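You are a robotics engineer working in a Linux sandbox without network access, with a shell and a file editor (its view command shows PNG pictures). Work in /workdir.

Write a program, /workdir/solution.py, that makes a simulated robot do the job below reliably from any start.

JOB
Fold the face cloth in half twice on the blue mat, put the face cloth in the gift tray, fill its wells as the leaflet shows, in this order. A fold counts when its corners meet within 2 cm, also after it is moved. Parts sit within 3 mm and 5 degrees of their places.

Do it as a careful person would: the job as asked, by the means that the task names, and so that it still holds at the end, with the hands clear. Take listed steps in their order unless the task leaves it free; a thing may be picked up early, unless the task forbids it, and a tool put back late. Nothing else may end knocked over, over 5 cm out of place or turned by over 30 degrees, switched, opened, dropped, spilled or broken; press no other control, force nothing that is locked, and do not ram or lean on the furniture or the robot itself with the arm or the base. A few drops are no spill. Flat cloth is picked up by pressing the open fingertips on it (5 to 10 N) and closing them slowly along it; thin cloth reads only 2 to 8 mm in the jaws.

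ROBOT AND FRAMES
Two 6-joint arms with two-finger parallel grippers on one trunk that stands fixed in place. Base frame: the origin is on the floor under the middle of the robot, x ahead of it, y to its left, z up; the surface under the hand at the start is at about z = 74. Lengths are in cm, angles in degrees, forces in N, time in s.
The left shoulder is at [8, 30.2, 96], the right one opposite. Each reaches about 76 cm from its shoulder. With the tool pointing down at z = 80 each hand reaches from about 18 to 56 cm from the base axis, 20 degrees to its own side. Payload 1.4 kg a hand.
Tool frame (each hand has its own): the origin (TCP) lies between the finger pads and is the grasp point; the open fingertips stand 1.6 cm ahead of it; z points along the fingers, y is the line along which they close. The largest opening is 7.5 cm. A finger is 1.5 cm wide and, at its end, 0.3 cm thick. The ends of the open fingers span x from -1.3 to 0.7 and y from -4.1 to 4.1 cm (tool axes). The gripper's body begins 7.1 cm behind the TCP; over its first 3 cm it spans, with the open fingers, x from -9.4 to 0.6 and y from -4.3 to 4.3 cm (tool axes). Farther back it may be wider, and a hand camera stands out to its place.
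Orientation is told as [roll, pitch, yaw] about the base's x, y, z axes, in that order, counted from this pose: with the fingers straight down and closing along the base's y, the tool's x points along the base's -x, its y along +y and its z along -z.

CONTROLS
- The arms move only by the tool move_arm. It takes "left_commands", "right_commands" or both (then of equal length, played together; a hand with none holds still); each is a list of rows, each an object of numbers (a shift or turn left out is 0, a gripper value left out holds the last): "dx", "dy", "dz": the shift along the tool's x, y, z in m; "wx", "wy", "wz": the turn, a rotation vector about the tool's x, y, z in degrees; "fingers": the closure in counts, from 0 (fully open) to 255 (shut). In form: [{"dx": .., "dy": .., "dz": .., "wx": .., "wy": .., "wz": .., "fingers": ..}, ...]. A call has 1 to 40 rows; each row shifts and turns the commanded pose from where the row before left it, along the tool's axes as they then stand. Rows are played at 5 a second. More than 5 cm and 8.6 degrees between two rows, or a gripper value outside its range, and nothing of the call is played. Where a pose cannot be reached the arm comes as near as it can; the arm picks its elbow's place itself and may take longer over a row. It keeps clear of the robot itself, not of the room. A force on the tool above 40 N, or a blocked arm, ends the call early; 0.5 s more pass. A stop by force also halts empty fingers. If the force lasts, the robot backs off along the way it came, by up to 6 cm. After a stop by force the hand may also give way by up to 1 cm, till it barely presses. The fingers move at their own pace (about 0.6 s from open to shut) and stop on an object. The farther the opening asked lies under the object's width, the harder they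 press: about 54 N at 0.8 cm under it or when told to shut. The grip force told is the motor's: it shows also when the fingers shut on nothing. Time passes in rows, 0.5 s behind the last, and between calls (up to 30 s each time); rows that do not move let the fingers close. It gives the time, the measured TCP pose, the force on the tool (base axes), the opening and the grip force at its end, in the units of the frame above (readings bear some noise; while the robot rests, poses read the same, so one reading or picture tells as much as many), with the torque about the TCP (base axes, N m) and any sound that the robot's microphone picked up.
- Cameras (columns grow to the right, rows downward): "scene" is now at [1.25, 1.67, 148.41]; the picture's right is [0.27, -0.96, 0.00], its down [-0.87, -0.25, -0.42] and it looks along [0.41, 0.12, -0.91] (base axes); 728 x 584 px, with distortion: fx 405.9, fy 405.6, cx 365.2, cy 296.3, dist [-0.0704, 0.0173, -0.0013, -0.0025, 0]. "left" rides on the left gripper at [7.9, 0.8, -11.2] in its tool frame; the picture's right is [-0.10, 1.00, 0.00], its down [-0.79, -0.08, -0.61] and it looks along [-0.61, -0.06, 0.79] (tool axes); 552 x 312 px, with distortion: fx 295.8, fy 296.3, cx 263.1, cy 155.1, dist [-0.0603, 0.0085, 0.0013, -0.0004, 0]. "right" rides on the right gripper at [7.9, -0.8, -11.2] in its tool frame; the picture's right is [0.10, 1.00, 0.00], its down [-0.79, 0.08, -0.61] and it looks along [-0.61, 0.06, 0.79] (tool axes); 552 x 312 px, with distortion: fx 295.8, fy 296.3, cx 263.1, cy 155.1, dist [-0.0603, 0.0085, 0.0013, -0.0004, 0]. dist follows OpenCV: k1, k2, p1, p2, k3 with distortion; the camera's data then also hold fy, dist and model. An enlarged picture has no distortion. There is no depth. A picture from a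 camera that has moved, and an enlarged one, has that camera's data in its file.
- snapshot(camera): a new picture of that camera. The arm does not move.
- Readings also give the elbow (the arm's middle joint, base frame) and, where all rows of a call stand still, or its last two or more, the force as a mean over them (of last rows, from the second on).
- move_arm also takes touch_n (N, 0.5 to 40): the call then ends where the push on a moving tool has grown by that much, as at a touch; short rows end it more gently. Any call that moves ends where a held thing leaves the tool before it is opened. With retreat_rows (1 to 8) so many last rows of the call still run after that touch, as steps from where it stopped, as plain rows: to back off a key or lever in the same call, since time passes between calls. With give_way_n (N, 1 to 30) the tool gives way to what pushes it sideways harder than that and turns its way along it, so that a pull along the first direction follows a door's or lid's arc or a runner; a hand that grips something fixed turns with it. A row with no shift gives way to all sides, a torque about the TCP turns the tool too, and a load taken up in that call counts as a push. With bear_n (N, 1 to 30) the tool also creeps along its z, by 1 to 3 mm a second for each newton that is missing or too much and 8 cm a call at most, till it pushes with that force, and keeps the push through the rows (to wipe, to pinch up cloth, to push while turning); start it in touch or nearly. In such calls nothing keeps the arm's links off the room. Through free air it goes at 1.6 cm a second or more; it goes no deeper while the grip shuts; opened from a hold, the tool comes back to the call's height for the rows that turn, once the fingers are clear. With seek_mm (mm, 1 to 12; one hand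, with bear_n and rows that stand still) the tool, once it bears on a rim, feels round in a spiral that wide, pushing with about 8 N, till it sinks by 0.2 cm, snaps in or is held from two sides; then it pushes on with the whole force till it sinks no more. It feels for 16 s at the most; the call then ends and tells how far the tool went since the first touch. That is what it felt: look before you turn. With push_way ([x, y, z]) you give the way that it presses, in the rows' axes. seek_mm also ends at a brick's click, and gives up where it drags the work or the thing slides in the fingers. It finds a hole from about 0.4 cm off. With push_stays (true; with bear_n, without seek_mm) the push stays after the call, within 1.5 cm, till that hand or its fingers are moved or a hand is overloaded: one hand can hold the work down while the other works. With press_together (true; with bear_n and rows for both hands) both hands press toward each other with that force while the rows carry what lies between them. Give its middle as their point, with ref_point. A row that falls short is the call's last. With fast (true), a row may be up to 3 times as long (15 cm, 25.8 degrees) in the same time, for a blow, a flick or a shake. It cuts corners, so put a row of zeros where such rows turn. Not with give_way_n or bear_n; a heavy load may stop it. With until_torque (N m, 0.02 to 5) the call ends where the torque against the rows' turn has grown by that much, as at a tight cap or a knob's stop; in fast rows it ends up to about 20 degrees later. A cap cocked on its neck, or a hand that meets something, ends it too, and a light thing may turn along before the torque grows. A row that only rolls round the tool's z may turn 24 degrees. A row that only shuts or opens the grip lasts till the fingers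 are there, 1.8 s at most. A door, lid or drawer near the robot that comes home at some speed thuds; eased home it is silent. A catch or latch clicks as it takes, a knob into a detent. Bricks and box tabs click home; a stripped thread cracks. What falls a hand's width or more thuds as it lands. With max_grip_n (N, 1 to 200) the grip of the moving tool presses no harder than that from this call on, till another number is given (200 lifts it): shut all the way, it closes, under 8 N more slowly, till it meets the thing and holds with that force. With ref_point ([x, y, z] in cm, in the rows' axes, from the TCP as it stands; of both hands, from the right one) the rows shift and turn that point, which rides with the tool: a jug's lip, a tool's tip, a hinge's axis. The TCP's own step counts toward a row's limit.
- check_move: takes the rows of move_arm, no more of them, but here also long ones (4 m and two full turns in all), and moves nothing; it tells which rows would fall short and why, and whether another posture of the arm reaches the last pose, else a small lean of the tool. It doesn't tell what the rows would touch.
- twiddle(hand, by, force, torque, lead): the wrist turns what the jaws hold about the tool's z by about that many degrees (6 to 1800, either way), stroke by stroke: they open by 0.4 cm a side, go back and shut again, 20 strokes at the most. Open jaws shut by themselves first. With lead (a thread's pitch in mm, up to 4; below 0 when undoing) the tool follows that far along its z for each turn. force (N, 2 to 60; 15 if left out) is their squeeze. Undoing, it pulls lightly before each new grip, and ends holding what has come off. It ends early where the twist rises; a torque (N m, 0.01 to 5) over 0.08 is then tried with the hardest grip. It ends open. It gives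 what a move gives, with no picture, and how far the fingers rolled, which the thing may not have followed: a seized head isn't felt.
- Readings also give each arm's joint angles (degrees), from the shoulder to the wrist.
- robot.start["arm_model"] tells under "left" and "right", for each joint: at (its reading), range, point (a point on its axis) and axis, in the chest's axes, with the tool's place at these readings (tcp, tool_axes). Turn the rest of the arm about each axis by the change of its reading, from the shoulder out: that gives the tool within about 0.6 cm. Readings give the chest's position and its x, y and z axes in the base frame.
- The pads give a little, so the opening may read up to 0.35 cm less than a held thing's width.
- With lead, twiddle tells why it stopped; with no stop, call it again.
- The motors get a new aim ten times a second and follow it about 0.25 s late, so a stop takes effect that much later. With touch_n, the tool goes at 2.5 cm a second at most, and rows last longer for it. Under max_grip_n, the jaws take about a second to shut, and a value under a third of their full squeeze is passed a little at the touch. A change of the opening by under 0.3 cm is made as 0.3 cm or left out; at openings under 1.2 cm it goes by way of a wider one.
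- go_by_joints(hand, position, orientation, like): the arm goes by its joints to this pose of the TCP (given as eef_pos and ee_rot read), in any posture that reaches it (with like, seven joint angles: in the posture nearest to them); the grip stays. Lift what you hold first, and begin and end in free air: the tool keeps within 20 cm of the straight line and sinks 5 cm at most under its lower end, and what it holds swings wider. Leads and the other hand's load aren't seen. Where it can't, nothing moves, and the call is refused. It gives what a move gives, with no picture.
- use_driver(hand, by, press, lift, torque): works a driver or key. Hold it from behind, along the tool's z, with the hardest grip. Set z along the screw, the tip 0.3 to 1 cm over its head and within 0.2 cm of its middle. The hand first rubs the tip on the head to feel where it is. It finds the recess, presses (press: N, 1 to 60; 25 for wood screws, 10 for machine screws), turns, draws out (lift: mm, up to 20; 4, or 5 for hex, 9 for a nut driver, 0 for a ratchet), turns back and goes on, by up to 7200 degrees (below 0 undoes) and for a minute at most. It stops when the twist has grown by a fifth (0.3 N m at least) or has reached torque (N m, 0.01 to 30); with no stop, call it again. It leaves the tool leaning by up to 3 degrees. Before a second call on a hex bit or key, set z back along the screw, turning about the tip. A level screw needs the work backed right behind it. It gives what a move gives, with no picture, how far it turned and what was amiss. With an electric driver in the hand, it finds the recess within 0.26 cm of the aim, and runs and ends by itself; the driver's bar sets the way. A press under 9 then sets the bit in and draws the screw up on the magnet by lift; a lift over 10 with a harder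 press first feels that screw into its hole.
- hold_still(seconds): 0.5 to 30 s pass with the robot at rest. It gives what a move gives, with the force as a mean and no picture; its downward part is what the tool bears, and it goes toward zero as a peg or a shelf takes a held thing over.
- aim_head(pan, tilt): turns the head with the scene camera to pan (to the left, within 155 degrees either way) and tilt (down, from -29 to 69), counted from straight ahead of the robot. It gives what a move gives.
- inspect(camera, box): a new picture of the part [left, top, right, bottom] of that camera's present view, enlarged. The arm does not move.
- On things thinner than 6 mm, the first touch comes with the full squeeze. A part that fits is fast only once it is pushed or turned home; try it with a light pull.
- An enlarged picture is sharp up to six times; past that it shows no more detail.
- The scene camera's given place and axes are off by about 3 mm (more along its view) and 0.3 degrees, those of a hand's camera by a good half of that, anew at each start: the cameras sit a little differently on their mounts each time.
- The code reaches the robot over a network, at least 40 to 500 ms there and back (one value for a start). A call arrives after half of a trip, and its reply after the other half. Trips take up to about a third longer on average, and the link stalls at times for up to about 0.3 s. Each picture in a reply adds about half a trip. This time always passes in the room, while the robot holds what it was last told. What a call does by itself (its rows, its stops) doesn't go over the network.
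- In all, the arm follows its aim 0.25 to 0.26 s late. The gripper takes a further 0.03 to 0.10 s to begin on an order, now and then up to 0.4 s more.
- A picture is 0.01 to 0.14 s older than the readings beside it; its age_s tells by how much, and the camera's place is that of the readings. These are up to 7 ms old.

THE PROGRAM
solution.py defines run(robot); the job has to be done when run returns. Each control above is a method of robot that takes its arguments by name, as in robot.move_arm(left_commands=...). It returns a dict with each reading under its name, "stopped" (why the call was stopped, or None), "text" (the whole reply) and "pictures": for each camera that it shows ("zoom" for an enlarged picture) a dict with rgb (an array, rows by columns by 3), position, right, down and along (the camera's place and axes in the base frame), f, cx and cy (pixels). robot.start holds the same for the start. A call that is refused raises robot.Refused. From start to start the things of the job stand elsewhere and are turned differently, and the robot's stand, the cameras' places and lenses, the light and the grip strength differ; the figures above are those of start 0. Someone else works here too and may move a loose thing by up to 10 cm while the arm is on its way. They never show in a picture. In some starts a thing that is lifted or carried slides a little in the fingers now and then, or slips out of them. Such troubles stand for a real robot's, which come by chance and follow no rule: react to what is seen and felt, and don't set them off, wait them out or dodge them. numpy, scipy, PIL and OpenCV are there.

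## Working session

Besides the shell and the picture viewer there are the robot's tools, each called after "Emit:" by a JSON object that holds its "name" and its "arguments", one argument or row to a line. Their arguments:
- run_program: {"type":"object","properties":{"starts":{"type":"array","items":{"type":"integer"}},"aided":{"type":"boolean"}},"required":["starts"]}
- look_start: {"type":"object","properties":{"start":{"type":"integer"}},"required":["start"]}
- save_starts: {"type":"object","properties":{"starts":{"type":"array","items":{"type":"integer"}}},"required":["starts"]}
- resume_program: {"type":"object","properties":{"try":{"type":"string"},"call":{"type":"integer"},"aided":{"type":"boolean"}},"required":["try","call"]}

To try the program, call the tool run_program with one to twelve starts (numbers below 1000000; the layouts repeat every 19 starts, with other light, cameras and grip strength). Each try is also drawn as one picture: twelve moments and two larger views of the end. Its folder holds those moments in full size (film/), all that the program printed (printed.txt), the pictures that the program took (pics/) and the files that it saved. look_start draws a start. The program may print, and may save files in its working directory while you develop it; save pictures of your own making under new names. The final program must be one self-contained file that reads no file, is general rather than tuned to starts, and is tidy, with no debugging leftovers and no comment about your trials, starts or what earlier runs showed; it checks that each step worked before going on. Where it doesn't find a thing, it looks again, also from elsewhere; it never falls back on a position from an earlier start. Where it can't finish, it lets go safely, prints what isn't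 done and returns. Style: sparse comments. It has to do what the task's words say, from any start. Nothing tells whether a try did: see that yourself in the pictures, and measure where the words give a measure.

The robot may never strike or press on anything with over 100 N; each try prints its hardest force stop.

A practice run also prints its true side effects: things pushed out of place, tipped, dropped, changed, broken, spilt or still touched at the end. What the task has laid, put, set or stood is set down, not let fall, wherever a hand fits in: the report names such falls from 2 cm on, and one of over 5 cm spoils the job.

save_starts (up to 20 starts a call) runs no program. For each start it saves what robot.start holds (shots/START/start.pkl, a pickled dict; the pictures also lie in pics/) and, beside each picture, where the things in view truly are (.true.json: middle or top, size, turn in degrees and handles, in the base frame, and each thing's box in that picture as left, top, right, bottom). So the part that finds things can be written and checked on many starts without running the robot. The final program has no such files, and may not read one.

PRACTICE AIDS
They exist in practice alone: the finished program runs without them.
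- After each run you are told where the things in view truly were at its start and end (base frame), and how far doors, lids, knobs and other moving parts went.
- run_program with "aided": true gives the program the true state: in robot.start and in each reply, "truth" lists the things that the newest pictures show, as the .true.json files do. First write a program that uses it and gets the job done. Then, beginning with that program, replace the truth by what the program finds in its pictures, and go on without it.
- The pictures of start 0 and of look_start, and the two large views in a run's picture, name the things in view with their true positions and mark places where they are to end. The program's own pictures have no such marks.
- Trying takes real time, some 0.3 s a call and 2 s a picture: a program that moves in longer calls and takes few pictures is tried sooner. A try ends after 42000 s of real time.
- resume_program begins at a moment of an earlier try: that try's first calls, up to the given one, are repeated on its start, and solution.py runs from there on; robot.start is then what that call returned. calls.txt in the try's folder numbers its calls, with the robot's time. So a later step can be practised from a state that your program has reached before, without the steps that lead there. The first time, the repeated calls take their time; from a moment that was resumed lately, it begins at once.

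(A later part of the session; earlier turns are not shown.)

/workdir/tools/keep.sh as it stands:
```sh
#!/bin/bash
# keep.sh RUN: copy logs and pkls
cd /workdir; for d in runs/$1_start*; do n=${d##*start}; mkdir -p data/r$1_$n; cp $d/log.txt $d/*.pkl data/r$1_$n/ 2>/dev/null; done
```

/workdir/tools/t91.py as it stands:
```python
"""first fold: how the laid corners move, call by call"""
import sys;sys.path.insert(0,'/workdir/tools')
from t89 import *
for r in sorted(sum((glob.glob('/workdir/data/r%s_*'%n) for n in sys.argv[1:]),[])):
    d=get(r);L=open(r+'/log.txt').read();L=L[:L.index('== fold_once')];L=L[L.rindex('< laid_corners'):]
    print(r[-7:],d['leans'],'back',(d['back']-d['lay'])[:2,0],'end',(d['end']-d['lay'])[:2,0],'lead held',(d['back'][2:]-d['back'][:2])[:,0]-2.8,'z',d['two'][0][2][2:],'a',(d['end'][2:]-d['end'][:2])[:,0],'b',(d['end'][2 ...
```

Emit:
{"name": "run_program", "arguments": {
  "starts": [266,276,278,279,280,283],
  "aided": true
}}

```text
start 266: the program ran to its end; ended at 683 s after 374 calls; force stops 0; side effects: none; picture: runs/038_start266/film.png
truly, at the start (base frame, cm): face cloth middle [45.6, 27.1, 76.1], its own corners [[46.9, 34.5, 74.4], [40.1, 27.3, 74.3], [44.8, 13.0, 74.3], [54.4, 34.1, 74.4]], 34% lying open; blue mat top [57.2, 22.0, 74.0], turned 90.0 degrees; gift tray top [37.0, -9.7, 74.5], turned 95.0 degrees; gift tray middle [43.5, -9.1, 75.4], turned -85.0 degrees; bath oil bottle middle [40.7, 49.9, 78.7], turned -36.0 degrees; balm tin middle [43.1, 42.6, 75.4], turned 86.0 degrees; bath fizzer middle [44.4, 63.6, 76.5], turned 33.0 degrees; lilac soap middle [51.5, 64.0, 77.2], turned -8.0 degrees; nail brush middle [48.8, 44.1, 76.2], turned -83.0 degrees; goods board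 middle [40.9, 57.4, 74.4], turned -93.0 degrees
truly, at the end (base frame, cm): face cloth middle [36.9, -2.4, 75.8], its own corners [[29.3, -7.4, 76.4], [29.8, -7.6, 74.8], [30.3, -8.5, 75.3], [29.2, -8.0, 75.8]], 26% lying open; blue mat top [57.2, 22.0, 74.0], turned 90.0 degrees; gift tray top [36.8, -2.2, 74.5], turned 95.0 degrees; gift tray middle [43.3, -1.7, 75.4], turned -85.0 degrees; bath oil bottle middle [55.4, 5.7, 78.3], turned -66.0 degrees; balm tin middle [56.0, -0.5, 75.9], turned 36.0 degrees; bath fizzer middle [56.6, -6.7, 76.1], turned 3.0 degrees; lilac soap middle [49.5, 3.7, 76.8], turned -86.0 degrees; nail brush middle [50.3, -5.6, 76.2], turned -86.0 degrees; teal t-shirt middle [42.2, -79.0, 76.2], its own corners (two of the hem, then the upper outer ends) [[37.1, -81.3, 74.3], [42.6, -78.4, 74.2], [45.4, -85.2, 74.1], [37.8, -67.5, 74.1]], the middle of its top edge [46.7, -75.5, 74.2], 22% lying open
Trying again, as stopped in row 6 (left hand): the held thing left the tool; the commanded pose is now the measured one.
The cloth is folded and in the tray, and the wells are filled.

start 276: the program ran to its end; ended at 1193 s after 624 calls; force stops 0; side effects: none; picture: runs/038_start276/film.png
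truly, at the start (base frame, cm): face cloth middle [41.5, 27.1, 76.3], its own corners [[46.2, 32.1, 74.3], [37.1, 29.1, 74.3], [36.1, 14.2, 74.3], [51.7, 30.0, 74.4]], 31% lying open; blue mat top [62.2, 27.0, 74.0], turned 90.0 degrees; gift tray top [40.9, -1.0, 74.5], turned 73.0 degrees; gift tray middle [47.1, -3.0, 75.4], turned -107.0 degrees; bath oil bottle middle [43.0, 58.2, 78.7], turned -131.0 degrees; balm tin middle [35.7, 51.4, 76.3], turned -60.0 degrees; bath fizzer middle [42.0, 64.5, 76.5], turned 114.0 degrees; lilac soap middle [49.2, 65.7, 77.2], turned 178.0 degrees; nail brush middle [44.5, 48.4, 76.4], turned 105.0 degrees; goods board middle [43.5, 59.6, 74.4], turned -91.0 degrees
truly, at the end (base frame, cm): face cloth middle [40.7, -0.3, 75.7], its own corners [[38.5, 8.4, 76.2], [37.5, 8.0, 74.8], [36.4, 7.9, 75.3], [37.9, 8.8, 75.6]], 27% lying open; blue mat top [62.2, 27.0, 74.0], turned 90.0 degrees; gift tray top [40.9, -0.9, 74.5], turned 73.0 degrees; gift tray middle [47.1, -2.9, 75.4], turned -107.0 degrees; bath oil bottle middle [43.0, 58.2, 78.7], turned -131.0 degrees; balm tin middle [59.4, -6.7, 75.9], turned -91.0 degrees; bath fizzer middle [57.5, -12.5, 76.1], turned -31.0 degrees; lilac soap middle [49.2, 65.7, 77.2], turned 178.0 degrees; nail brush middle [44.5, 48.4, 76.4], turned 105.0 degrees; teal t-shirt middle [47.2, -74.0, 76.2], its own corners (two of the hem, then the upper outer ends) [[42.2, -76.3, 74.3], [47.6, -73.4, 74.2], [50.5, -80.2, 74.1], [42.8, -62.5, 74.1]], the middle of its top edge [51.7, -70.5, 74.2], 22% lying open
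Trying again, as the fizzer did not go into its well.
Trying again, as the fizzer did not go into its well.
Trying again, as stopped in row 8 (right hand): the held thing left the tool; the commanded pose is now the measured one.
Trying again, as the fingers did not close on the fizzer.
Trying again, as the fizzer did not go into its well.
Trying again, as the fizzer did not go into its well.
Trying again, as stopped in row 15 (right hand): the held thing left the tool; the commanded pose is now the measured one.
Stopped, as the fizzer does not sit in its well. Not done: fizzer into its well, bottle into its well, brush into its well, soap into its well.

start 278: the program ran to its end; ended at 744 s after 452 calls; force stops 0; side effects: none; picture: runs/038_start278/film.png
truly, at the start (base frame, cm): face cloth middle [40.4, 30.4, 76.3], its own corners [[40.1, 38.1, 74.3], [35.7, 29.2, 74.3], [44.3, 16.9, 74.3], [46.4, 39.0, 74.5]], 31% lying open; blue mat top [62.2, 32.0, 74.0], turned 90.0 degrees; gift tray top [36.2, 0.3, 74.5], turned 95.0 degrees; gift tray middle [42.7, 0.8, 75.4], turned -85.0 degrees; bath oil bottle middle [53.3, 60.9, 78.7], turned 32.0 degrees; balm tin middle [53.8, 47.2, 75.4], turned -156.0 degrees; bath fizzer middle [31.9, 69.5, 76.1], turned -31.0 degrees; lilac soap middle [45.7, 70.8, 77.2], turned 24.0 degrees; nail brush middle [40.9, 48.1, 75.7], turned -12.0 degrees; goods board middle [47.0, 66.5, 74.4], turned -83.0 degrees
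truly, at the end (base frame, cm): face cloth middle [36.4, 0.4, 75.7], its own corners [[29.7, -5.3, 76.8], [29.8, -5.6, 74.8], [30.3, -6.2, 75.2], [29.7, -6.5, 75.9]], 26% lying open; blue mat top [62.2, 32.0, 74.0], turned 90.0 degrees; gift tray top [36.5, 0.1, 74.5], turned 95.0 degrees; gift tray middle [43.0, 0.6, 75.4], turned -85.0 degrees; bath oil bottle middle [55.1, 8.0, 78.3], turned -12.0 degrees; balm tin middle [55.8, 1.8, 75.9], turned 177.0 degrees; bath fizzer middle [56.2, -4.5, 76.1], turned -29.0 degrees; lilac soap middle [49.2, 5.8, 76.8], turned -86.0 degrees; nail brush middle [49.9, -3.5, 76.2], turned -84.0 degrees; teal t-shirt middle [47.2, -69.0, 76.2], its own corners (two of the hem, then the upper outer ends) [[42.1, -71.3, 74.3], [47.6, -68.4, 74.2], [50.4, -75.2, 74.1], [42.8, -57.5, 74.1]], the middle of its top edge [51.7, -65.5, 74.2], 22% lying open
Trying again, as the fizzer does not sit in its well.
The cloth is folded and in the tray, and the wells are filled.

start 279: the program ran to its end; ended at 782 s after 485 calls; force stops 0; side effects: none; picture: runs/038_start279/film.png
truly, at the start (base frame, cm): face cloth middle [38.1, 2.6, 76.1], its own corners [[40.6, 9.7, 74.6], [32.6, 3.9, 74.3], [35.4, -9.6, 77.2], [47.4, 8.7, 74.4]], 33% lying open; blue mat top [52.2, 12.0, 74.0], turned 90.0 degrees; gift tray top [28.7, -19.6, 74.5], turned 88.0 degrees; gift tray middle [35.2, -19.8, 75.4], turned -92.0 degrees; bath oil bottle middle [29.7, 30.3, 75.6], turned -2.0 degrees; balm tin middle [32.9, 27.0, 75.4], turned -143.0 degrees; bath fizzer middle [44.6, 52.6, 76.5], turned 172.0 degrees; nail brush middle [42.6, 45.2, 76.6], turned 162.0 degrees; goods board middle [33.0, 45.3, 74.4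], turned -94.0 degrees
truly, at the end (base frame, cm): face cloth middle [27.9, -19.6, 75.7], its own corners [[20.8, -24.7, 76.5], [21.1, -25.7, 74.8], [21.6, -26.2, 75.3], [20.6, -25.9, 75.8]], 26% lying open; blue mat top [52.2, 12.0, 74.0], turned 90.0 degrees; gift tray top [28.7, -19.6, 74.5], turned 88.0 degrees; gift tray middle [35.2, -19.8, 75.4], turned -92.0 degrees; bath oil bottle middle [48.0, -13.9, 78.3], turned -50.0 degrees; balm tin middle [47.9, -19.8, 75.9], turned 101.0 degrees; bath fizzer middle [47.7, -26.2, 76.1], turned -175.0 degrees; lilac soap middle [41.9, -15.1, 76.8], turned -92.0 degrees; nail brush middle [41.5, -24.5, 76.2], turned -92.0 degrees
Trying again, as the tin is not where it was.
Trying again, as stopped in row 1 (right hand): the held thing left the tool; the commanded pose is now the measured one.
Trying again, as stopped in row 2 (right hand): the held thing left the tool; the commanded pose is now the measured one.
Trying again, as the fizzer does not sit in its well.
The cloth is folded and in the tray, and the wells are filled.

start 280: the program ran to its end; ended at 845 s after 405 calls; force stops 0; side effects: none; picture: runs/038_start280/film.png
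truly, at the start (base frame, cm): face cloth middle [40.7, 14.9, 76.1], its own corners [[43.8, 22.1, 74.5], [35.3, 16.6, 74.3], [37.4, 1.2, 74.3], [50.3, 19.6, 74.4]], 34% lying open; blue mat top [52.2, 17.0, 74.0], turned 90.0 degrees; gift tray top [29.1, -18.8, 74.5], turned 90.0 degrees; gift tray middle [35.6, -18.7, 75.4], turned -90.0 degrees; bath oil bottle middle [36.1, 50.4, 78.7], turned -37.0 degrees; balm tin middle [38.4, 34.9, 75.9], turned 85.0 degrees; bath fizzer middle [31.2, 57.5, 76.5], turned -31.0 degrees; lilac soap middle [43.5, 58.6, 75.2], turned -30.0 degrees; nail brush middle [25.9, 37.6, 76.3], turned 70.0 degrees; goods board middle [34.7, 47.5, 74.4], turned -106.0 degrees; gift set leaflet middle [68.7, 15.8, 87.3], turned -106.0 degrees
truly, at the end (base frame, cm): face cloth middle [28.4, -18.7, 75.7], its own corners [[21.3, -23.8, 76.7], [20.6, -23.3, 74.8], [20.8, -24.6, 75.2], [20.8, -24.4, 76.0]], 27% lying open; blue mat top [52.2, 17.0, 74.0], turned 90.0 degrees; gift tray top [29.1, -18.8, 74.5], turned 90.0 degrees; gift tray middle [35.6, -18.7, 75.4], turned -90.0 degrees; bath oil bottle middle [48.3, -12.3, 78.3], turned -81.0 degrees; balm tin middle [48.4, -18.3, 75.9], turned 8.0 degrees; bath fizzer middle [48.4, -24.8, 76.1], turned 1.0 degrees; lilac soap middle [42.3, -13.8, 76.8], turned -90.0 degrees; nail brush middle [42.4, -23.2, 76.2], turned 90.0 degrees
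Trying again, as stopped in row 2 (right hand): the held thing left the tool; the commanded pose is now the measured one.
The cloth is folded and in the tray, and the wells are filled.

start 283: the program ran to its end; ended at 1006 s after 502 calls; force stops 0; side effects: none; picture: runs/038_start283/film.png
truly, at the start (base frame, cm): face cloth middle [36.9, 30.5, 76.2], its own corners [[37.7, 38.3, 74.3], [31.8, 30.2, 74.3], [37.8, 16.3, 74.3], [45.7, 37.4, 74.4]], 33% lying open; blue mat top [52.2, 27.0, 74.0], turned 90.0 degrees; gift tray top [26.8, -3.8, 74.5], turned 77.0 degrees; gift tray middle [33.2, -5.3, 75.4], turned -103.0 degrees; bath oil bottle middle [28.2, 43.5, 77.8], turned -31.0 degrees; balm tin middle [37.8, 44.8, 75.4], turned -28.0 degrees; lilac soap middle [35.9, 64.0, 77.2], turned -123.0 degrees; nail brush middle [33.9, 54.8, 76.6], turned 46.0 degrees; goods board middle [33.0, 60.0, 74.4], turned -90.0 degrees
truly, at the end (base frame, cm): face cloth middle [27.0, -2.7, 75.9], its own corners [[21.9, 3.8, 74.8], [21.0, 4.4, 75.8], [21.3, 4.6, 74.8], [23.0, 5.4, 74.8]], 25% lying open; blue mat top [52.2, 27.0, 74.0], turned 90.0 degrees; gift tray top [26.8, -3.8, 74.5], turned 77.0 degrees; gift tray middle [33.1, -5.4, 75.4], turned -103.0 degrees; bath oil bottle middle [28.2, 43.5, 77.8], turned -31.0 degrees; balm tin middle [45.6, -8.0, 75.9], turned -114.0 degrees; bath fizzer middle [25.2, 70.7, 76.1], turned -118.0 degrees; lilac soap middle [35.9, 64.0, 77.2], turned -123.0 degrees; nail brush middle [33.9, 54.8, 76.6], turned 46.0 degrees; teal t-shirt middle [37.2, -74.0, 76.2], its own corners (two of the hem, then the upper outer ends) [[32.1, -76.3, 74.3], [37.6, -73.4, 74.2], [40.4,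 -80.2, 74.1], [32.8, -62.5, 74.1]], the middle of its top edge [41.7, -70.5, 74.2], 22% lying open
Trying again, as the fizzer is not where it was.
Trying again, as the fizzer is not where it was.
Trying again, as the fizzer is not where it was.
Trying again, as the fizzer is not where it was.
Trying again, as the fizzer is not where it was.
Trying again, as the fizzer is not where it was.
Trying again, as the fizzer is not where it was.
Trying again, as the fizzer is not where it was.
Trying again, as the fizzer is not where it was.
Trying again, as the fizzer is not where it was.
Trying again, as the fizzer is not where it was.
Trying again, as the fizzer is not where it was.
Trying again, as the fizzer is not where it was.
Stopped, as the fizzer is not where it was. Not done: fizzer into its well, bottle into its well, brush into its well, soap into its well.
```

```bash
cd /workdir && tools/keep.sh 038; python3 tools/t76.py 038; python3 tools/t78.py 038; python3 tools/t91.py 038; grep -h "== end" data/r038_*/log.txt | cut -c1-330; sed -n '/== tin/,$p' data/r038_276/log.txt | grep -v "^ *[0-9]*/ *[0-9]* >" | cut -c1-190 | head -120
```

```text
038_266 one [ 0.78  1.41 -0.02  1.5 ] mat [ 0.6  1.4 -0.3  1.1 -0.3  0.7] 1.5 d [-0.1 -0.4 -0.2 -0.7 -0.1 -0.9] 1.6
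038_276 one [ 0.48  1.48 -0.02  1.6 ] mat [ 0.2  1.4 -0.8  0.7 -0.6 -0.4] 1.9 d [ 0.2 -0.4 -0.1 -0.8  0.  -0.4] 2.1
038_278 one [ 0.48  1.25 -0.23  1.38] mat [ 0.1  1.2 -0.4  2.  -0.3  0.8] 2.0 d [ 0.3 -0.6  0.2 -1.1  0.2 -1.1] 1.2
038_279 one [ 0.6   0.97 -0.09  1.48] mat [ 0.3  1.  -0.3  1.  -0.4 -0.1] 1.3 d [ 0.2 -0.5 -0.2 -0.8  0.1 -0.9] 1.7
038_280 one [ 0.51  1.6  -0.19  1.6 ] mat [ 0.   1.4 -0.1  1.4  0.2  1. ] 1.4 d [ 0.2 -0.1  0.3 -0.3  0.5 -0.5] 1.3
038_283 one [ 1.58  1.42 -0.42  1.49] mat [ 1.4  1.3 -0.1  0.6  0.1  0.6] 1.9 d [-0.7  0.5 -0.7  0.  -1.1 -0.2] 2.2
mat [ 0.42  1.28 -0.33  1.14 -0.22  0.44] [0.47 0.16 0.22 0.45 0.29 0.49]
d [ 0.03 -0.23 -0.11 -0.62 -0.06 -0.67] [0.33 0.36 0.3  0.38 0.5  0.31]
now (np.float64(0.5077878823175858), np.float64(0.4166666666666667), np.float64(1.8539164896639544))
static lead, moving lead, aside, end shift, end run [-0.41 -0.23 -0.24  0.52  0.06] (np.float64(0.2882442835306071), np.float64(0.2222222222222222), np.float64(1.618638472834502))
038_266  1 l lean   0 n 1 sight  1.02 depth 3.6 flap 4.0 drag -0.1 o0.63 onto -0.05 hand -3.2 z4.5 held  1.5 -2.1 open  2.3  1.4 land 2.9 2.5 err  0.2 sum 1.8 t77.0
038_276  1 l lean   0 n 1 sight  0.57 depth 4.3 flap 4.6 drag -0.2 o0.61 onto  0.20 hand -2.5 z4.6 held  0.3 -0.9 open  1.5  0.5 land 1.8 0.7 err -0.6 sum 2.5 t76.8
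038_278  1 l lean   0 n 1 sight  1.27 depth 3.3 flap 3.8 drag -0.4 o0.68 onto -0.33 hand -3.6 z4.5 held  2.3 -1.9 open  3.6  2.2 land 4.4 3.2 err  0.8 sum 2.4 t77.0
038_279  1 l lean   0 n 1 sight  0.60 depth 3.5 flap 3.8 drag -0.2 o0.67 onto -0.20 hand -3.7 z4.8 held  1.9 -2.1 open  3.1  1.8 land 3.8 2.7 err -0.1 sum 2.1 t76.9
038_280  1 l lean   0 n 1 sight  0.56 depth 4.2 flap 4.5 drag -0.1 o0.65 onto -0.04 hand -3.0 z4.4 held  1.2 -2.8 open  2.2  0.9 land 3.0 2.6 err  0.5 sum 1.8 t77.0
038_283 -1 l lean   0 n 1 sight -0.26 depth 3.7 flap 4.4 drag -0.2 o0.70 onto  0.57 hand -3.3 z4.5 held  1.8 -2.8 open  2.5  0.9 land 2.6 2.6 err -0.1 sum 1.3 t77.4
038_266 [20, 10] back [-0.4  0.2] end [-0.4  0.2] lead held [ 1.6  1.5] z [ 2.1  2.9] a [ 0.8 -0.0] b [-1.4 -1.5] [-1.1 -0.4] [0.  0.1]
038_276 [30, 10] back [-0.3 -0.0] end [-0.4 -0.0] lead held [ 0.5  1.8] z [ 2.1  2.6] a [ 0.5 -0.0] b [-1.5 -1.6] [ 0.2 -0.9] [ 0.5 -0.5]
038_278 [30, 10] back [-0.7  0.3] end [-0.7  0.3] lead held [ 1.1  1.6] z [ 2.0  2.3] a [ 0.5 -0.2] b [-1.3 -1.4] [-0.5 -0.3]
038_279 [20, 10] back [-0.2  0.2] end [-0.2  0.2] lead held [ 0.5  1.0] z [ 2.0  2.7] a [ 0.6 -0.1] b [-1.0 -1.5] [-0.1  0. ]
038_280 [30, 20] back [-0.1  0.1] end [-0.2  0.1] lead held [ 0.6  1.1] z [ 2.1  3.2] a [ 0.5 -0.2] b [-1.6 -1.6] [ 0.1 -0.9] [-0.1 -0.2]
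038_283 [30, 10] back [ 0.9 -0.8] end [ 0.9 -0.9] lead held [-0.0  2.6] z [ 2.3  2.1] a [-0.4  1.6] b [ 1.5  1.4] [0.4 0.2]
 676/2978 == end tin [ 0 -1] fizzer [1 0] bottle [0 1] brush [0 1] soap [0 0] [[29.3,-7.4,76.4],[29.8,-7.6,74.8],[30.3,-8.5,75.3],[29.2,-8.0,75.8]] o0.26 t78.1 1-0(0.5 -0.2) 2-1(0.5 -0.9) 3-0(-0.1 -0.6) 3-2(-1.1 0.5) max 1.5
1189/4716 == end tin [ 2 -2] fizzer [0 0] bottle [43.  58.2 78.7] t0 y-131.0 brush [44.5 48.4 76.4] t10 y105.0 soap [49.2 65.7 77.2] t0 y178.0 [[38.5,8.4,76.2],[37.5,8.0,74.8],[36.4,7.9,75.3],[37.9,8.8,75.6]] o0.27 t77.6 1-0(-1.0 -0.4) 2-1(-1.1 -0.1) 3-0(-0.6 0.4) 3-2(1.5 0.9) max 2.2
 737/3042 == end tin [ 1 -1] fizzer [ 0 -1] bottle [0 1] brush [-1 -1] soap [ 0 -2] [[29.7,-5.3,76.8],[29.8,-5.6,74.8],[30.3,-6.2,75.2],[29.7,-6.5,75.9]] o0.26 t77.8 1-0(0.1 -0.3) 2-1(0.5 -0.6) 3-0(0.0 -1.2) 3-2(-0.6 -0.3) max 1.2
 776/3110 == end tin [0 2] fizzer [0 2] bottle [-1  1] brush [-1  1] soap [-1  1] [[20.8,-24.7,76.5],[21.1,-25.7,74.8],[21.6,-26.2,75.3],[20.6,-25.9,75.8]] o0.26 t77.7 1-0(0.3 -1.0) 2-1(0.5 -0.5) 3-0(-0.2 -1.2) 3-2(-1.0 0.3) max 1.7
 834/3202 == end tin [1 2] fizzer [1 0] bottle [0 2] brush [2 1] soap [1 1] [[21.3,-23.8,76.7],[20.6,-23.3,74.8],[20.8,-24.6,75.2],[20.8,-24.4,76.0]] o0.27 t77.4 1-0(-0.7 0.5) 2-1(0.2 -1.3) 3-0(-0.5 -0.6) 3-2(0.0 0.2) max 1.3
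1002/3834 == end tin [0 1] fizzer [25.2 70.7 76.1] t23 y-118.0 bottle [28.2 43.5 77.8] t0 y-31.0 brush [33.9 54.8 76.6] t0 y46.0 soap [35.9 64.  77.2] t0 y-123.0 [[21.9,3.8,74.8],[21.0,4.4,75.8],[21.3,4.6,74.8],[23.0,5.4,74.8]] o0.25 t77.5 1-0(-0.9 0.6) 2-1(0.3 0.2) 3-0(1.1 1.6) 3-2(1.7 0.8) max 2.2
 325/1900 == tin [59.4 -6.7 75.9] t0 y-91.0 WELL[ 1 -1]
 325/1905     wood Tray [ 47.5  -3.4 -17.5] 0.98
 325/1907     wood Board [ 44.1  59.5 -90.7] 0.89
 325/1919 PLAN fizzer [42.7 64.4 76.5] tilt 0 s1.33 [42.  64.5 76.5] t0 y114.0 -> left yaw 135 lean 0 w3.8 fit 1.0 [34.5 21.  75.6]
 333/1927    1r  l[-8.8 59.5 99.1] e[-3 -1  1] Fz1 o5.47 [42.  64.5 76.5] t0 y114.0
 338/1939    20r  l[43.1 64.3 84.5] e[2 1 4] Fz-0 o5.47 [42.  64.5 76.5] t0 y114.0
 338/1942     pick d[-7 -2  0] r[ 0 -1  0] s1.19 [42.  64.5 76.5] t0 y114.0
 340/1946    2r  l[42.3 63.9 81.8] e[ 0 -1  2] Fz-0 o5.47 [42.  64.5 76.5] t0 y114.0
 341/1949    1r  l[42.2 64.  81.5] e[ 0  0 -1] Fz-1 o5.47 [42.  64.5 76.5] t0 y114.0
 341/1951     pick d[-1  1  0] r[ 0  0 -1] s1.20 [42.  64.5 76.5] t0 y114.0
 343/1955    1r  l[42.3 64.2 80.2] e[1 1 3] Fz0 o5.47 [42.  64.5 76.5] t0 y114.0
 344/1957    1r  l[42.2 64.  79.7] e[ 0 -1 -2] Fz-1 o5.47 [42.  64.5 76.5] t0 y114.0
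 345/1960    2r  l[42.2 64.1 78.1] e[0 1 0] Fz2 o5.47 [42.  64.5 76.5] t0 y114.0
 347/1966    1r max_grip_n  l[42.2 64.2 78. ] e[ 0  2 -1] Fz0 o3.60 [42.1 64.7 76.5] t0 y114.0
 350/1978    3r  l[42.1 64.  86.9] e[-1 -2 -5] Fz-2 o3.60 [41.9 64.5 85.4] t0 y114.0
 351/1982    1r  l[42.2 64.3 87.6] e[1 1 2] Fz-2 o3.60 [42.1 64.7 86.1] t1 y114.0
 356/2002    22r  l[34.5 21.  78.6] e[0 2 0] Fz1 o3.60 [34.4 21.7 77.2] t1 y69.0
 356/2004     feel d[ 1  0 -1] r[ 0 -1  0] s1.20 [34.4 21.7 77.2] t1 y69.0
 358/2011    2r  l[34.5 21.3 77.4] e[0 4 0] Fz1 o3.60 [34.4 21.9 76.1] t1 y69.0
 359/2015    1r  l[34.4 21.  77.3] e[-1  0 -1] Fz-0 o3.60 [34.3 21.8 75.9] t0 y69.0
 361/2022    6r bear_n  l[34.4 20.9 77. ] e[0 0 0] Fz5 o3.60 [34.4 21.7 75.6] t0 y69.0
 363/2029    1r  l[34.5 21.  77. ] e[0 0 0] Fz0 o5.62 [34.4 21.7 75.6] t0 y69.0
 365/2033    4r  l[34.4 20.9 82.7] e[ 0 -1 -3] Fz-2 o5.62 [34.4 21.7 75.6] t0 y69.0
 370/2048    22r  l[-8.4 59.6 98.9] e[ 1 -1 -1] Fz-2 o5.62 [34.4 21.7 75.6] t0 y69.0
 370/2050     wood Tray [ 47.5  -3.4 -17.5] 0.99
 370/2053     wood Board [ 44.1  59.5 -90.7] 0.89
 370/2064 PLAN fizzer [34.9 21.4 75.6] tilt 0 s1.35 [34.4 21.7 75.6] t0 y69.0 -> right yaw 30 lean 30 w3.8 fit 1.0 None
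 377/2074    1r  r[ 25.6 -43.7  98.3] e[0 0 0] Fz-0 o5.54 [34.4 21.7 75.6] t0 y69.0
 383/2089    25r  r[31.7 19.5 82.3] e[0 0 2] Fz1 o5.54 [34.4 21.7 75.6] t0 y69.0
 383/2091     pick d[4 6 2] r[2 2 2] s0.93 [34.4 21.7 75.6] t0 y69.0
 385/2096    2r  r[33.3 20.8 80.2] e[1 1 2] Fz0 o5.54 [34.4 21.7 75.6] t0 y69.0
 386/2099    1r  r[33.3 20.8 80.1] e[1 0 0] Fz2 o5.54 [34.4 21.7 75.6] t0 y69.0
 386/2101     pick d[2 0 3] r[-1 -1 -1] s0.95 [34.4 21.7 75.6] t0 y69.0
 388/2105    1r  r[34.3 21.1 78.9] e[1 0 0] Fz1 o5.54 [34.4 21.7 75.6] t0 y69.0
 390/2108    2r  r[34.9 21.6 77.2] e[ 0  0 -1] Fz0 o5.54 [34.4 21.7 75.6] t0 y69.0
 392/2115    1r max_grip_n  r[35.  21.6 77.2] e[ 1  0 -1] Fz-0 o3.67 [34.5 21.6 75.8] t0 y70.0
 393/2122    2r  r[34.3 20.2 82.3] e[ 0 -1 -3] Fz-1 o3.67 [33.8 20.2 80.8] t1 y70.0
 397/2136    15r  r[ 57.3 -13.5  81.3] e[ 0 -2  1] Fz1 o3.67 [ 56.8 -13.2  80.9] t1 y69.0 WELL[-5 -8]
 397/2138     feel d[ 1  1 -8] r[0 1 0] s1.01 [ 56.8 -13.2  80.9] t1 y69.0 WELL[-5 -8]
 397/2139     tray x[-0.  -0.1 -0.1  0.  -0.2  0.1] sd[0.8 1.6 0.8 0.4 0.3 0.5]
 397/2139     well d[  4   5 -48] r[-1 -1  0] s0.00 [ 56.8 -13.2  80.9] t1 y69.0 WELL[-5 -8]
 400/2148    6r  r[ 57.6 -12.9  79. ] e[-1  0  0] Fz1 o3.67 [ 57.2 -12.7  78.6] t2 y70.0 WELL[-2 -2]
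 400/2150     feel d[ 2 -1 -5] r[0 0 0] s1.05 [ 57.2 -12.7  78.6] t2 y70.0 WELL[-2 -2]
 400/2151     tray x[ 0.   0.   0.   0.1 -0.  -0.1] sd[0.6 1.3 0.6 0.3 0.2 0.3]
 400/2151     well d[  4   3 -28] r[0 0 0] s0.00 [ 57.2 -12.7  78.6] t2 y70.0 WELL[-2 -2]
 403/2159    4r  r[ 58.  -12.7  78. ] e[0 0 0] Fz1 o3.67 [ 57.6 -12.5  77.6] t2 y70.0 WELL[1 1]
 404/2165    4r  r[ 57.8 -12.7  77.9] e[-1  0 -1] Fz1 o3.67 [ 57.4 -12.5  77.5] t2 y69.0 WELL[-1  0]
 406/2170    4r  r[ 58.  -12.8  78.2] e[ 1 -1  2] Fz0 o3.67 [ 57.5 -12.4  77.8] t2 y69.0 WELL[0 2]
 408/2175    4r  r[ 57.9 -12.7  78. ] e[0 0 0] Fz2 o3.67 [ 57.5 -12.4  77.6] t2 y69.0 WELL[0 2]
 408/2175     AIM fizzer right lean 30 w 3.8 [1. 1.]
 410/2185    8r bear_n  r[ 57.9 -12.7  77.3] e[0 0 0] Fz7 o3.64 [ 57.5 -12.5  77. ] t2 y69.0 WELL[0 1]
 410/2185 < try_well 1.0692470867275858
 412/2190    5r  r[ 57.7 -12.8  77.6] e[ 0  1 -4] Fz1 o3.67 [ 57.3 -12.5  77.2] t2 y69.0 WELL[-2  0]
 412/2190     AIM fizzer right lean 30 w 3.8 [-1.  1.]
 414/2198    8r bear_n  r[ 57.9 -12.7  77.2] e[0 0 0] Fz7 o3.64 [ 57.5 -12.5  77. ] t2 y69.0 WELL[0 1]
 414/2198 < try_well 0.998940070476749
 416/2204    5r  r[ 58.  -12.7  77.6] e[-1 -1 -4] Fz0 o3.67 [ 57.6 -12.4  77.2] t2 y69.0 WELL[1 2]
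 418/2208    5r  r[ 58.1 -12.6  77.9] e[0 0 0] Fz0 o3.67 [ 57.7 -12.4  77.5] t2 y69.0 WELL[2 2]
 418/2208     AIM fizzer right lean 30 w 3.8 [3. 0.]
 420/2216    8r bear_n  r[ 58.1 -12.6  77.5] e[0 0 0] Fz8 o3.67 [ 57.7 -12.4  77.2] t2 y69.0 WELL[2 1]
 420/2216 < try_well 1.219074891423361
 422/2220    5r  r[ 57.7 -12.6  77.6] e[ 0  0 -3] Fz1 o3.67 [ 57.3 -12.4  77.2] t2 y69.0 WELL[-2  0]
 422/2220     AIM fizzer right lean 30 w 3.8 [-1.  1.]
 424/2227    8r bear_n  r[ 57.8 -12.6  77.3] e[0 0 0] Fz6 o3.64 [ 57.4 -12.4  77. ] t2 y69.0 WELL[-1  0]
 424/2227 < try_well 1.0695990030825584
 426/2232    5r  r[ 58.  -12.8  77.7] e[ 1  1 -2] Fz-0 o3.67 [ 57.5 -12.4  77.3] t2 y69.0 WELL[0 1]
 428/2236    4r  r[ 57.9 -12.9  78. ] e[0 0 1] Fz1 o3.67 [ 57.4 -12.5  77.6] t2 y69.0 WELL[-1 -1]
 428/2236     AIM fizzer right lean 30 w 3.8 [-1.  0.]
 430/2243    8r bear_n  r[ 58.  -12.9  77.2] e[0 0 0] Fz8 o3.64 [ 57.5 -12.5  77. ] t2 y69.0 WELL[0 0]
 430/2243 < try_well 0.9887362204555501
 432/2248    5r  r[ 57.5 -13.   77.6] e[ 0  0 -3] Fz-0 o3.67 [ 57.1 -12.7  77.2] t2 y69.0 WELL[-3 -3]
 432/2248     AIM fizzer right lean 30 w 3.8 [-4. -0.]
 435/2255    8r bear_n  r[ 57.7 -12.9  77.2] e[0 0 0] Fz8 o3.64 [ 57.3 -12.6  77. ] t3 y70.0 WELL[-1 -2]
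 435/2255 < try_well 0.9891002015369281
 436/2262    5r  r[ 57.4 -12.8  77.6] e[-1 -1 -3] Fz0 o3.67 [ 57.  -12.6  77.2] t2 y69.0 WELL[-4 -2]
 438/2267    5r  r[ 57.3 -12.9  77.8] e[-3 -2 -2] Fz1 o3.67 [ 56.8 -12.6  77.3] t2 y69.0 WELL[-6 -2]
 440/2272    4r  r[ 57.6 -12.7  77.9] e[0 0 0] Fz0 o3.67 [ 57.1 -12.5  77.5] t2 y69.0 WELL[-4 -1]
 440/2272     AIM fizzer right lean 30 w 3.8 [-3.  2.]
 442/2279    8r bear_n  r[ 57.8 -12.6  77.3] e[0 0 0] Fz7 o3.64 [ 57.4 -12.4  77. ] t3 y69.0 WELL[-1  1]
 442/2279 < try_well 1.0388353741707164
 444/2286    5r  r[ 57.5 -13.   77.6] e[-2  0 -3] Fz1 o3.67 [ 57.  -12.6  77.2] t2 y69.0 WELL[-4 -2]
 446/2290    5r  r[ 57.7 -13.2  77.9] e[ 0 -2  0] Fz1 o3.67 [ 57.2 -12.8  77.5] t2 y69.0 WELL[-2 -3]
 447/2293    4r  r[ 57.7 -13.1  78. ] e[0 0 1] Fz1 o3.67 [ 57.3 -12.7  77.6] t2 y69.0 WELL[-1 -2]
 447/2293     AIM fizzer right lean 30 w 3.8 [-2. -0.]
 450/2299    8r bear_n  r[ 57.8 -13.   77.2] e[0 0 0] Fz8 o3.64 [ 57.4 -12.7  77. ] t2 y69.0 WELL[ 0 -2]
 450/2299 < try_well 0.9996561550482141
 452/2304    5r  r[ 57.9 -12.5  77.5] e[-1  0 -3] Fz2 o3.67 [ 57.5 -12.3  77.2] t2 y70.0 WELL[-1  3]
 453/2309    5r  r[ 57.9 -12.4  77.8] e[-1  0 -1] Fz0 o3.67 [ 57.4 -12.3  77.3] t2 y69.0 WELL[-2  2]
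 455/2314    4r  r[ 58.  -12.6  78. ] e[ 0 -1  1] Fz1 o3.67 [ 57.5 -12.3  77.6] t2 y69.0 WELL[-1  3]
 457/2317    4r  r[ 58.1 -12.4  78. ] e[1 0 2] Fz1 o3.67 [ 57.6 -12.2  77.6] t2 y69.0 WELL[0 4]
 457/2317     AIM fizzer right lean 30 w 3.8 [3. 3.]
 459/2324    8r bear_n  r[ 58.  -12.4  77.6] e[0 0 0] Fz7 o3.67 [ 57.6 -12.2  77.2] t2 y69.0 WELL[0 4]
 459/2324 < try_well 1.338901514877847
 461/2330    5r  r[ 58.1 -12.7  77.6] e[-1  1 -3] Fz0 o3.67 [ 57.5 -12.3  77.2] t2 y69.0 WELL[0 2]
 462/2335    4r  r[ 58.2 -12.9  77.9] e[ 0 -1  0] Fz1 o3.67 [ 57.7 -12.4  77.5] t2 y70.0 WELL[2 1]
 464/2340    4r  r[ 58.1 -12.8  77.9] e[0 0 0] Fz2 o3.67 [ 57.7 -12.4  77.6] t2 y70.0 WELL[2 1]
 464/2340     AIM fizzer right lean 30 w 3.8 [ 2. -1.]
 466/2346    8r bear_n  r[ 58.  -12.8  77.3] e[0 0 0] Fz6 o3.67 [ 57.6 -12.5  77. ] t2 y70.0 WELL[1 0]
 466/2346 < try_well 1.0999915021084803
 468/2352    5r  r[ 58.5 -12.5  77.7] e[ 2 -1 -2] Fz0 o3.67 [ 58.1 -12.3  77.3] t2 y69.0 WELL[5 3]
 470/2356    4r  r[ 58.5 -12.4  78. ] e[1 1 1] Fz1 o3.67 [ 58.1 -12.2  77.6] t2 y69.0 WELL[5 4]
 471/2360    4r  r[ 58.2 -12.5  77.8] e[-1 -1 -1] Fz1 o3.67 [ 57.8 -12.3  77.4] t2 y69.0 WELL[3 2]
 473/2364    4r  r[ 58.4 -12.3  78. ] e[1 1 1] Fz1 o3.67 [ 58.  -12.2  77.6] t2 y69.0 WELL[4 4]
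 473/2364     AIM fizzer right lean 30 w 3.8 [ 6. -0.]
 475/2370    8r bear_n  r[ 58.7 -12.3  77.6] e[0 0 0] Fz6 o3.67 [ 58.3 -12.1  77.3] t3 y69.0 WELL[7 6]
 475/2370 < try_well 1.3879183179501382
 477/2378    6r  r[ 57.2 -12.8  77.7] e[-1  1 -2] Fz6 o3.67 [ 56.8 -12.6  77.3] t2 y69.0 WELL[-6 -3]
 479/2382    4r  r[ 57.2 -12.8  77.7] e[-1  0 -2] Fz2 o3.67 [ 56.7 -12.6  77.3] t2 y69.0 WELL[-7 -4]
 481/2386    4r  r[ 57.3 -13.   77.9] e[ 0 -1  0] Fz1 o3.67 [ 56.8 -12.5  77.5] t2 y69.0 WELL[-6 -2]
 482/2391    4r  r[ 57.3 -12.9  78. ] e[0 0 1] Fz0 o3.67 [ 56.8 -12.5  77.6] t2 y69.0 WELL[-6 -2]
 482/2391     AIM fizzer right lean 30 w 3.8 [-6.  3.]
 485/2399    8r bear_n  r[ 57.4 -12.8  77.6] e[0 0 0] Fz5 o3.67 [ 57.  -12.5  77.3] t2 y69.0 WELL[-4 -2]
 485/2399 < try_well 1.3393367358261656
 486/2405    5r  r[ 57.4 -13.2  77.7] e[-1  0 -3] Fz4 o3.67 [ 56.9 -12.8  77.3] t2 y70.0 WELL[-5 -5]
 488/2409    4r  r[ 57.4 -13.2  77.8] e[-1  0 -1] Fz1 o3.67 [ 57.  -12.8  77.4] t2 y69.0 WELL[-4 -5]
 488/2409     AIM fizzer right lean 30 w 3.8 [-6. -1.]
 490/2416    8r bear_n  r[ 57.7 -13.1  77.2] e[0 0 0] Fz8 o3.67 [ 57.3 -12.7  77. ] t2 y69.0 WELL[-1 -3]
 490/2416 < try_well 0.9991779645585126
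 492/2422    6r  r[ 57.9 -12.5  77.5] e[-2 -2 -4] Fz1 o3.67 [ 57.5 -12.3  77.1] t1 y69.0 WELL[0 2]
 494/2427    5r  r[ 58.2 -12.3  78. ] e[1 0 1] Fz1 o3.67 [ 57.8 -12.1  77.6] t2 y69.0 WELL[2 4]
```

```bash
cd /workdir && sed -n '/== tin/,$p' data/r038_276/log.txt | grep -v "^ *[0-9]*/ *[0-9]* >" | awk 'NR>120' | grep -E "PLAN|PRINT|feel|pick|seat|max_grip|TEXT|well d|1[0-9]r|2[0-9]r" | cut -c1-210 | head -130
```

```text
 506/2457 PRINT Trying again, as the fizzer did not go into its well.
 511/2469    17r  r[ 33.8 -42.8  88.3] e[ 6 -1 -2] Fz-1 o3.67 [ 33.5 -42.1  87.9] t3 y26.0
 519/2494     feel d[0 0 0] r[0 0 0] s1.06 [33.8 21.  76.3] t1 y70.0
 534/2522    24r  r[ 25.3 -43.8  98.3] e[-4  0  3] Fz2 o5.54 [34.6 21.8 75.6] t0 y69.0
 534/2535 PLAN fizzer [35.1 21.5 75.6] tilt 0 s1.35 [34.6 21.8 75.6] t0 y69.0 -> right yaw 30 lean 30 w3.8 fit 1.0 None
 547/2552    26r  r[31.8 19.9 83. ] e[-1  3  9] Fz1 o5.54 [34.6 21.8 75.6] t0 y69.0
 547/2554     pick d[6 6 1] r[1 2 2] s1.01 [34.6 21.8 75.6] t0 y69.0
 550/2561     pick d[2 1 3] r[4 0 0] s0.92 [34.6 21.8 75.6] t0 y69.0
 555/2570    1r max_grip_n  r[35.2 21.7 77.1] e[ 0 -2 -2] Fz0 o3.64 [34.7 21.6 75.6] t0 y69.0
 561/2589    15r  r[ 57.3 -13.6  81.3] e[ 2 -2  1] Fz1 o3.64 [ 56.8 -13.3  80.9] t1 y69.0 WELL[ -4 -10]
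 561/2591     feel d[  5   0 -11] r[0 0 0] s1.00 [ 56.8 -13.3  80.8] t1 y69.0 WELL[ -4 -10]
 561/2591     well d[  6   9 -49] r[0 0 0] s0.00 [ 56.8 -13.3  80.8] t1 y69.0 WELL[ -4 -10]
 564/2603     feel d[0 0 0] r[0 0 0] s1.05 [ 57.4 -12.4  78.6] t1 y69.0 WELL[-1  0]
 564/2603     well d[  1  -1 -26] r[0 0 0] s0.00 [ 57.4 -12.4  78.6] t1 y69.0 WELL[-1  0]
 658/2944 PRINT Trying again, as the fizzer did not go into its well.
 663/2957    17r  r[ 33.2 -42.9  88.6] e[ 0 -3  1] Fz-1 o3.67 [ 32.9 -42.2  88.2] t3 y25.0
 672/2980     feel d[ 2  0 -3] r[0 0 0] s1.04 [33.9 21.2 76.2] t0 y69.0
 686/3006    24r  r[ 25.5 -43.9  98.3] e[-2 -2  3] Fz0 o5.54 [34.6 21.8 75.6] t0 y69.0
 686/3019 PLAN fizzer [35.1 21.5 75.6] tilt 0 s1.35 [34.6 21.8 75.6] t0 y69.0 -> right yaw 30 lean 30 w3.8 fit 1.0 None
 698/3033    25r  r[31.5 19.9 82.8] e[-4  3  7] Fz1 o5.54 [34.6 21.8 75.6] t0 y69.0
 698/3035     pick d[5 7 1] r[2 3 3] s1.02 [34.6 21.8 75.6] t0 y69.0
 701/3042     pick d[ 0 -1  4] r[0 0 3] s0.88 [34.6 21.8 75.6] t0 y69.0
 709/3054    1r max_grip_n  r[34.9 21.7 77.2] e[-1 -1 -2] Fz1 o3.67 [34.7 21.6 75.6] t0 y69.0
 713/3066    15r stopped in row 8 (right hand): the held thing left the tool; the commanded pose is now the measured one r[49.6  4.9 82.4] e[0 0 0] Fz0 o0.29 [49.  20.5 75.9] t91 y-62.0
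 713/3066 TEXT time: 713.4 | left_eef_pos: [-9.71, 60.6, 99.09] | left_ee_rot: [0.7, -1.5, 116.9] | left_force: [1.3, -1.4, -1.4] | left_ft_torque: [0.0, -0.01, 0.01] | left_opening: 5.62 | left_gripper_force: 
 713/3066 PRINT Trying again, as stopped in row 8 (right hand): the held thing left the tool; the commanded pose is now the measured one.
 721/3078    20r  r[ 25.6 -43.7  98.4] e[-1  1  4] Fz1 o1.80 [48.7 21.  75.9] t91 y-62.0
 721/3096 PLAN fizzer [49.8 20.9 75.6] tilt 0 s1.15 [48.7 21.  75.9] t91 y-62.0 -> left yaw 0 lean 10 w3.8 fit 1.0 [34.5 21.  75.6]
 736/3109    24r  l[48.2 20.8 83.3] e[-1 -1  3] Fz1 o5.62 [48.7 21.  75.9] t91 y-62.0
 736/3111     pick d[-7  0  1] r[ 3 -6  6] s1.01 [48.7 21.  75.9] t91 y-62.0
 739/3117     pick d[1 1 0] r[ 2 -2 -2] s1.02 [48.7 21.  75.9] t91 y-62.0
 746/3128    1r max_grip_n  l[48.7 21.  77. ] e[-1  1 -2] Fz-1 o4.32 [48.7 21.3 75.9] t91 y-63.0
 746/3128 PRINT Trying again, as the fingers did not close on the fizzer.
 754/3140    24r  l[-8.4 59.8 99.1] e[0 1 1] Fz-0 o5.83 [49.  20.8 75.9] t91 y-63.0
 754/3157 PLAN fizzer [50.  20.7 75.6] tilt 0 s1.15 [49.  20.8 75.9] t91 y-63.0 -> left yaw 30 lean 30 w3.8 fit 1.0 [34.5 21.  75.6]
 768/3172    24r  l[46.7 18.1 82.6] e[ 0 -7  5] Fz1 o5.51 [49.  20.8 75.9] t91 y-63.0
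 768/3174     pick d[1 2 0] r[ 0  0 -1] s0.97 [49.  20.8 75.9] t91 y-63.0
 772/3181     pick d[0 1 0] r[ 4 -1  0] s0.99 [49.  20.8 75.9] t91 y-63.0
 778/3193    1r max_grip_n  l[49.6 20.6 76.8] e[2 0 0] Fz-1 o3.67 [49.  20.7 75.8] t91 y-60.0
 782/3204     feel d[ 1 -1 12] r[0 0 0] s0.90 [33.2 21.1 77.1] t91 y-61.0
 793/3233    20r  l[-8.5 59.6 98.7] e[ 0 -1 -3] Fz-2 o5.54 [32.6 20.8 75.9] t91 y-60.0
 793/3255 PLAN fizzer [33.5 20.7 75.9] tilt 90 s1.21 [32.6 20.8 75.9] t91 y-60.0 -> left yaw 29 lean -40 w3.8 fit 0.7 [37.5 21.  75.6]
 813/3282    22r  l[37.6 23.1 81.7] e[-1  1  4] Fz1 o5.54 [32.6 20.8 75.9] t91 y-60.0
 813/3284     pick d[-5  0  0] r[0 0 0] s1.08 [32.6 20.8 75.9] t91 y-60.0
 816/3290     pick d[ 0 -1  0] r[0 0 0] s1.05 [32.6 20.8 75.9] t91 y-60.0
 822/3301    1r max_grip_n  l[33.8 20.9 76.8] e[-1 -1  1] Fz1 o3.67 [32.6 20.7 75.9] t91 y-60.0
 827/3318    16r  l[36.7 20.5 77.8] e[ 0  0 -2] Fz2 o3.67 [37.5 21.6 76.5] t179 y-16.0
 827/3321     feel d[1 1 0] r[0 0 0] s0.87 [37.5 21.6 76.5] t179 y-16.0
 840/3350    22r  l[-8.7 59.4 99.2] e[-2 -3  2] Fz-3 o5.58 [38.4 21.6 75.6] t180 y-15.0
 840/3365 PLAN fizzer [39.1 21.4 75.6] tilt 0 s1.36 [38.4 21.6 75.6] t180 y-15.0 -> right yaw 60 lean 40 w3.8 fit 1.0 None
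 853/3386    23r  r[36.9 17.4 81.8] e[1 1 5] Fz0 o5.62 [38.4 21.6 75.6] t180 y-15.0
 853/3388     pick d[-1  6  0] r[1 0 1] s0.71 [38.4 21.6 75.6] t180 y-15.0
 856/3396     pick d[-1  4  1] r[0 1 0] s0.81 [38.4 21.6 75.6] t180 y-15.0
 861/3406    1r max_grip_n  r[38.5 21.7 76.8] e[-1  1  0] Fz0 o3.64 [38.3 21.7 75.6] t180 y-15.0
 869/3428    20r  r[ 56.9 -13.6  81.1] e[-1 -2 -1] Fz-2 o3.64 [ 56.6 -13.2  80.7] t179 y-46.0 WELL[-4 -7]
 869/3430     feel d[ -5  -1 -10] r[ 0 -1  0] s0.88 [ 56.6 -13.2  80.7] t179 y-46.0 WELL[-4 -7]
 869/3431     well d[  3   6 -50] r[0 1 0] s0.00 [ 56.6 -13.2  80.7] t179 y-46.0 WELL[-4 -7]
 872/3447     feel d[ 2  0 -2] r[0 0 0] s0.81 [ 57.  -12.6  78.7] t179 y-46.0 WELL[-2  0]
 872/3447     well d[  2   1 -30] r[1 1 0] s0.00 [ 57.  -12.6  78.7] t179 y-46.0 WELL[-2  0]
 966/3852 PRINT Trying again, as the fizzer did not go into its well.
 974/3882    16r  r[ 33.3 -42.6  88.7] e[2 1 2] Fz-0 o3.60 [ 33.2 -41.9  88.4] t179 y-93.0
 982/3927     feel d[ 0  1 -2] r[0 0 0] s1.11 [33.4 20.5 75.6] t178 y-18.0
 996/3967    23r  r[ 25.3 -43.7  98.2] e[-4  0  2] Fz0 o5.62 [34.1 21.5 75.6] t180 y-19.0
 996/3983 PLAN fizzer [34.8 21.3 75.6] tilt 0 s1.35 [34.1 21.5 75.6] t180 y-19.0 -> right yaw 75 lean 30 w3.8 fit 1.0 None
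1008/4004    23r  r[34.  17.8 82.6] e[1 1 5] Fz1 o5.62 [34.1 21.5 75.6] t180 y-19.0
1008/4007     pick d[-1 12  6] r[-2 -5  1] s1.05 [34.1 21.5 75.6] t180 y-19.0
1012/4017     pick d[-1 -2  2] r[ 0  1 -1] s1.14 [34.1 21.5 75.6] t180 y-19.0
1018/4031    1r max_grip_n  r[34.5 21.6 77.5] e[ 1 -1 -1] Fz0 o3.64 [34.4 21.6 76. ] t180 y-19.0
1024/4055    17r  r[ 57.  -13.4  81.2] e[-1  0  0] Fz1 o3.64 [ 56.8 -12.9  80.7] t179 y-64.0 WELL[-5 -6]
1024/4057     feel d[-4 -1 -6] r[0 0 0] s1.05 [ 56.8 -12.9  80.7] t179 y-64.0 WELL[-5 -6]
1024/4058     well d[  1   2 -48] r[0 0 0] s0.00 [ 56.8 -12.9  80.7] t179 y-64.0 WELL[-5 -6]
1027/4069     feel d[1 0 0] r[0 0 0] s1.10 [ 56.8 -12.8  78.4] t179 y-64.0 WELL[-5 -5]
1027/4070     well d[  2   2 -26] r[0 0 0] s0.00 [ 56.8 -12.8  78.4] t179 y-64.0 WELL[-5 -5]
1135/4515 PRINT Trying again, as the fizzer did not go into its well.
1141/4539    16r stopped in row 15 (right hand): the held thing left the tool; the commanded pose is now the measured one r[ 35.9 -41.8  87.7] e[0 0 0] Fz-1 o1.15 [ 40.7 -39.   75.6] t180 y-162.0
1141/4539 TEXT time: 1141.3 | left_eef_pos: [-9.98, 60.43, 99.39] | left_ee_rot: [0.2, -2.2, 117.2] | left_force: [0.6, -0.1, -0.6] | left_ft_torque: [0.0, 0.03, 0.0] | left_opening: 5.58 | left_gripper_force: 
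1141/4539 PRINT Trying again, as stopped in row 15 (right hand): the held thing left the tool; the commanded pose is now the measured one.
1146/4573 PLAN fizzer [ 41.2 -39.8  75.6] tilt 0 s1.37 [ 40.7 -39.   75.6] t180 y-162.0 -> right yaw 0 lean -10 w3.8 fit 0.8 None
1156/4591     pick d[-5  1  0] r[0 0 0] s1.15 [ 40.7 -39.   75.6] t180 y-162.0
1159/4600     pick d[ 0 -1  0] r[ 0  0 -1] s1.16 [ 40.7 -39.   75.6] t180 y-162.0
1164/4612    1r max_grip_n  r[ 40.6 -39.9  77.1] e[ 0 -1 -2] Fz1 o3.67 [ 40.7 -39.1  75.6] t178 y-162.0
1171/4637    21r  r[ 57.7 -13.1  81.2] e[-2  0 -3] Fz-0 o3.67 [ 57.5 -12.8  79.7] t180 y-32.0 WELL[ 1 -3]
1171/4640     feel d[ 3 -1 -4] r[0 0 0] s1.26 [ 57.5 -12.8  79.7] t180 y-32.0 WELL[ 1 -3]
1171/4640     well d[ -1   2 -41] r[0 0 0] s0.00 [ 57.5 -12.8  79.7] t180 y-32.0 WELL[ 1 -3]
1173/4651     feel d[0 0 0] r[0 0 0] s1.26 [ 57.6 -12.7  78.4] t179 y-32.0 WELL[ 2 -2]
1173/4652     well d[ -2   2 -28] r[0 0 0] s0.00 [ 57.6 -12.7  78.4] t179 y-32.0 WELL[ 2 -2]
1189/4700    24r  r[ 25.6 -43.8  98. ] e[-1 -1  0] Fz1 o4.57 [ 57.5 -12.5  76.1] t180 y-31.0 WELL[0 0]
1189/4706     seat fizzer in 1.35 (4.5) free 1.39 d[0 0 6] t3 [ 57.5 -12.5  76.1] t180 y-31.0 WELL[0 0]
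1189/4706 PRINT Stopped, as the fizzer does not sit in its well. Not done: fizzer into its well, bottle into its well, brush into its well, soap into its well.
```

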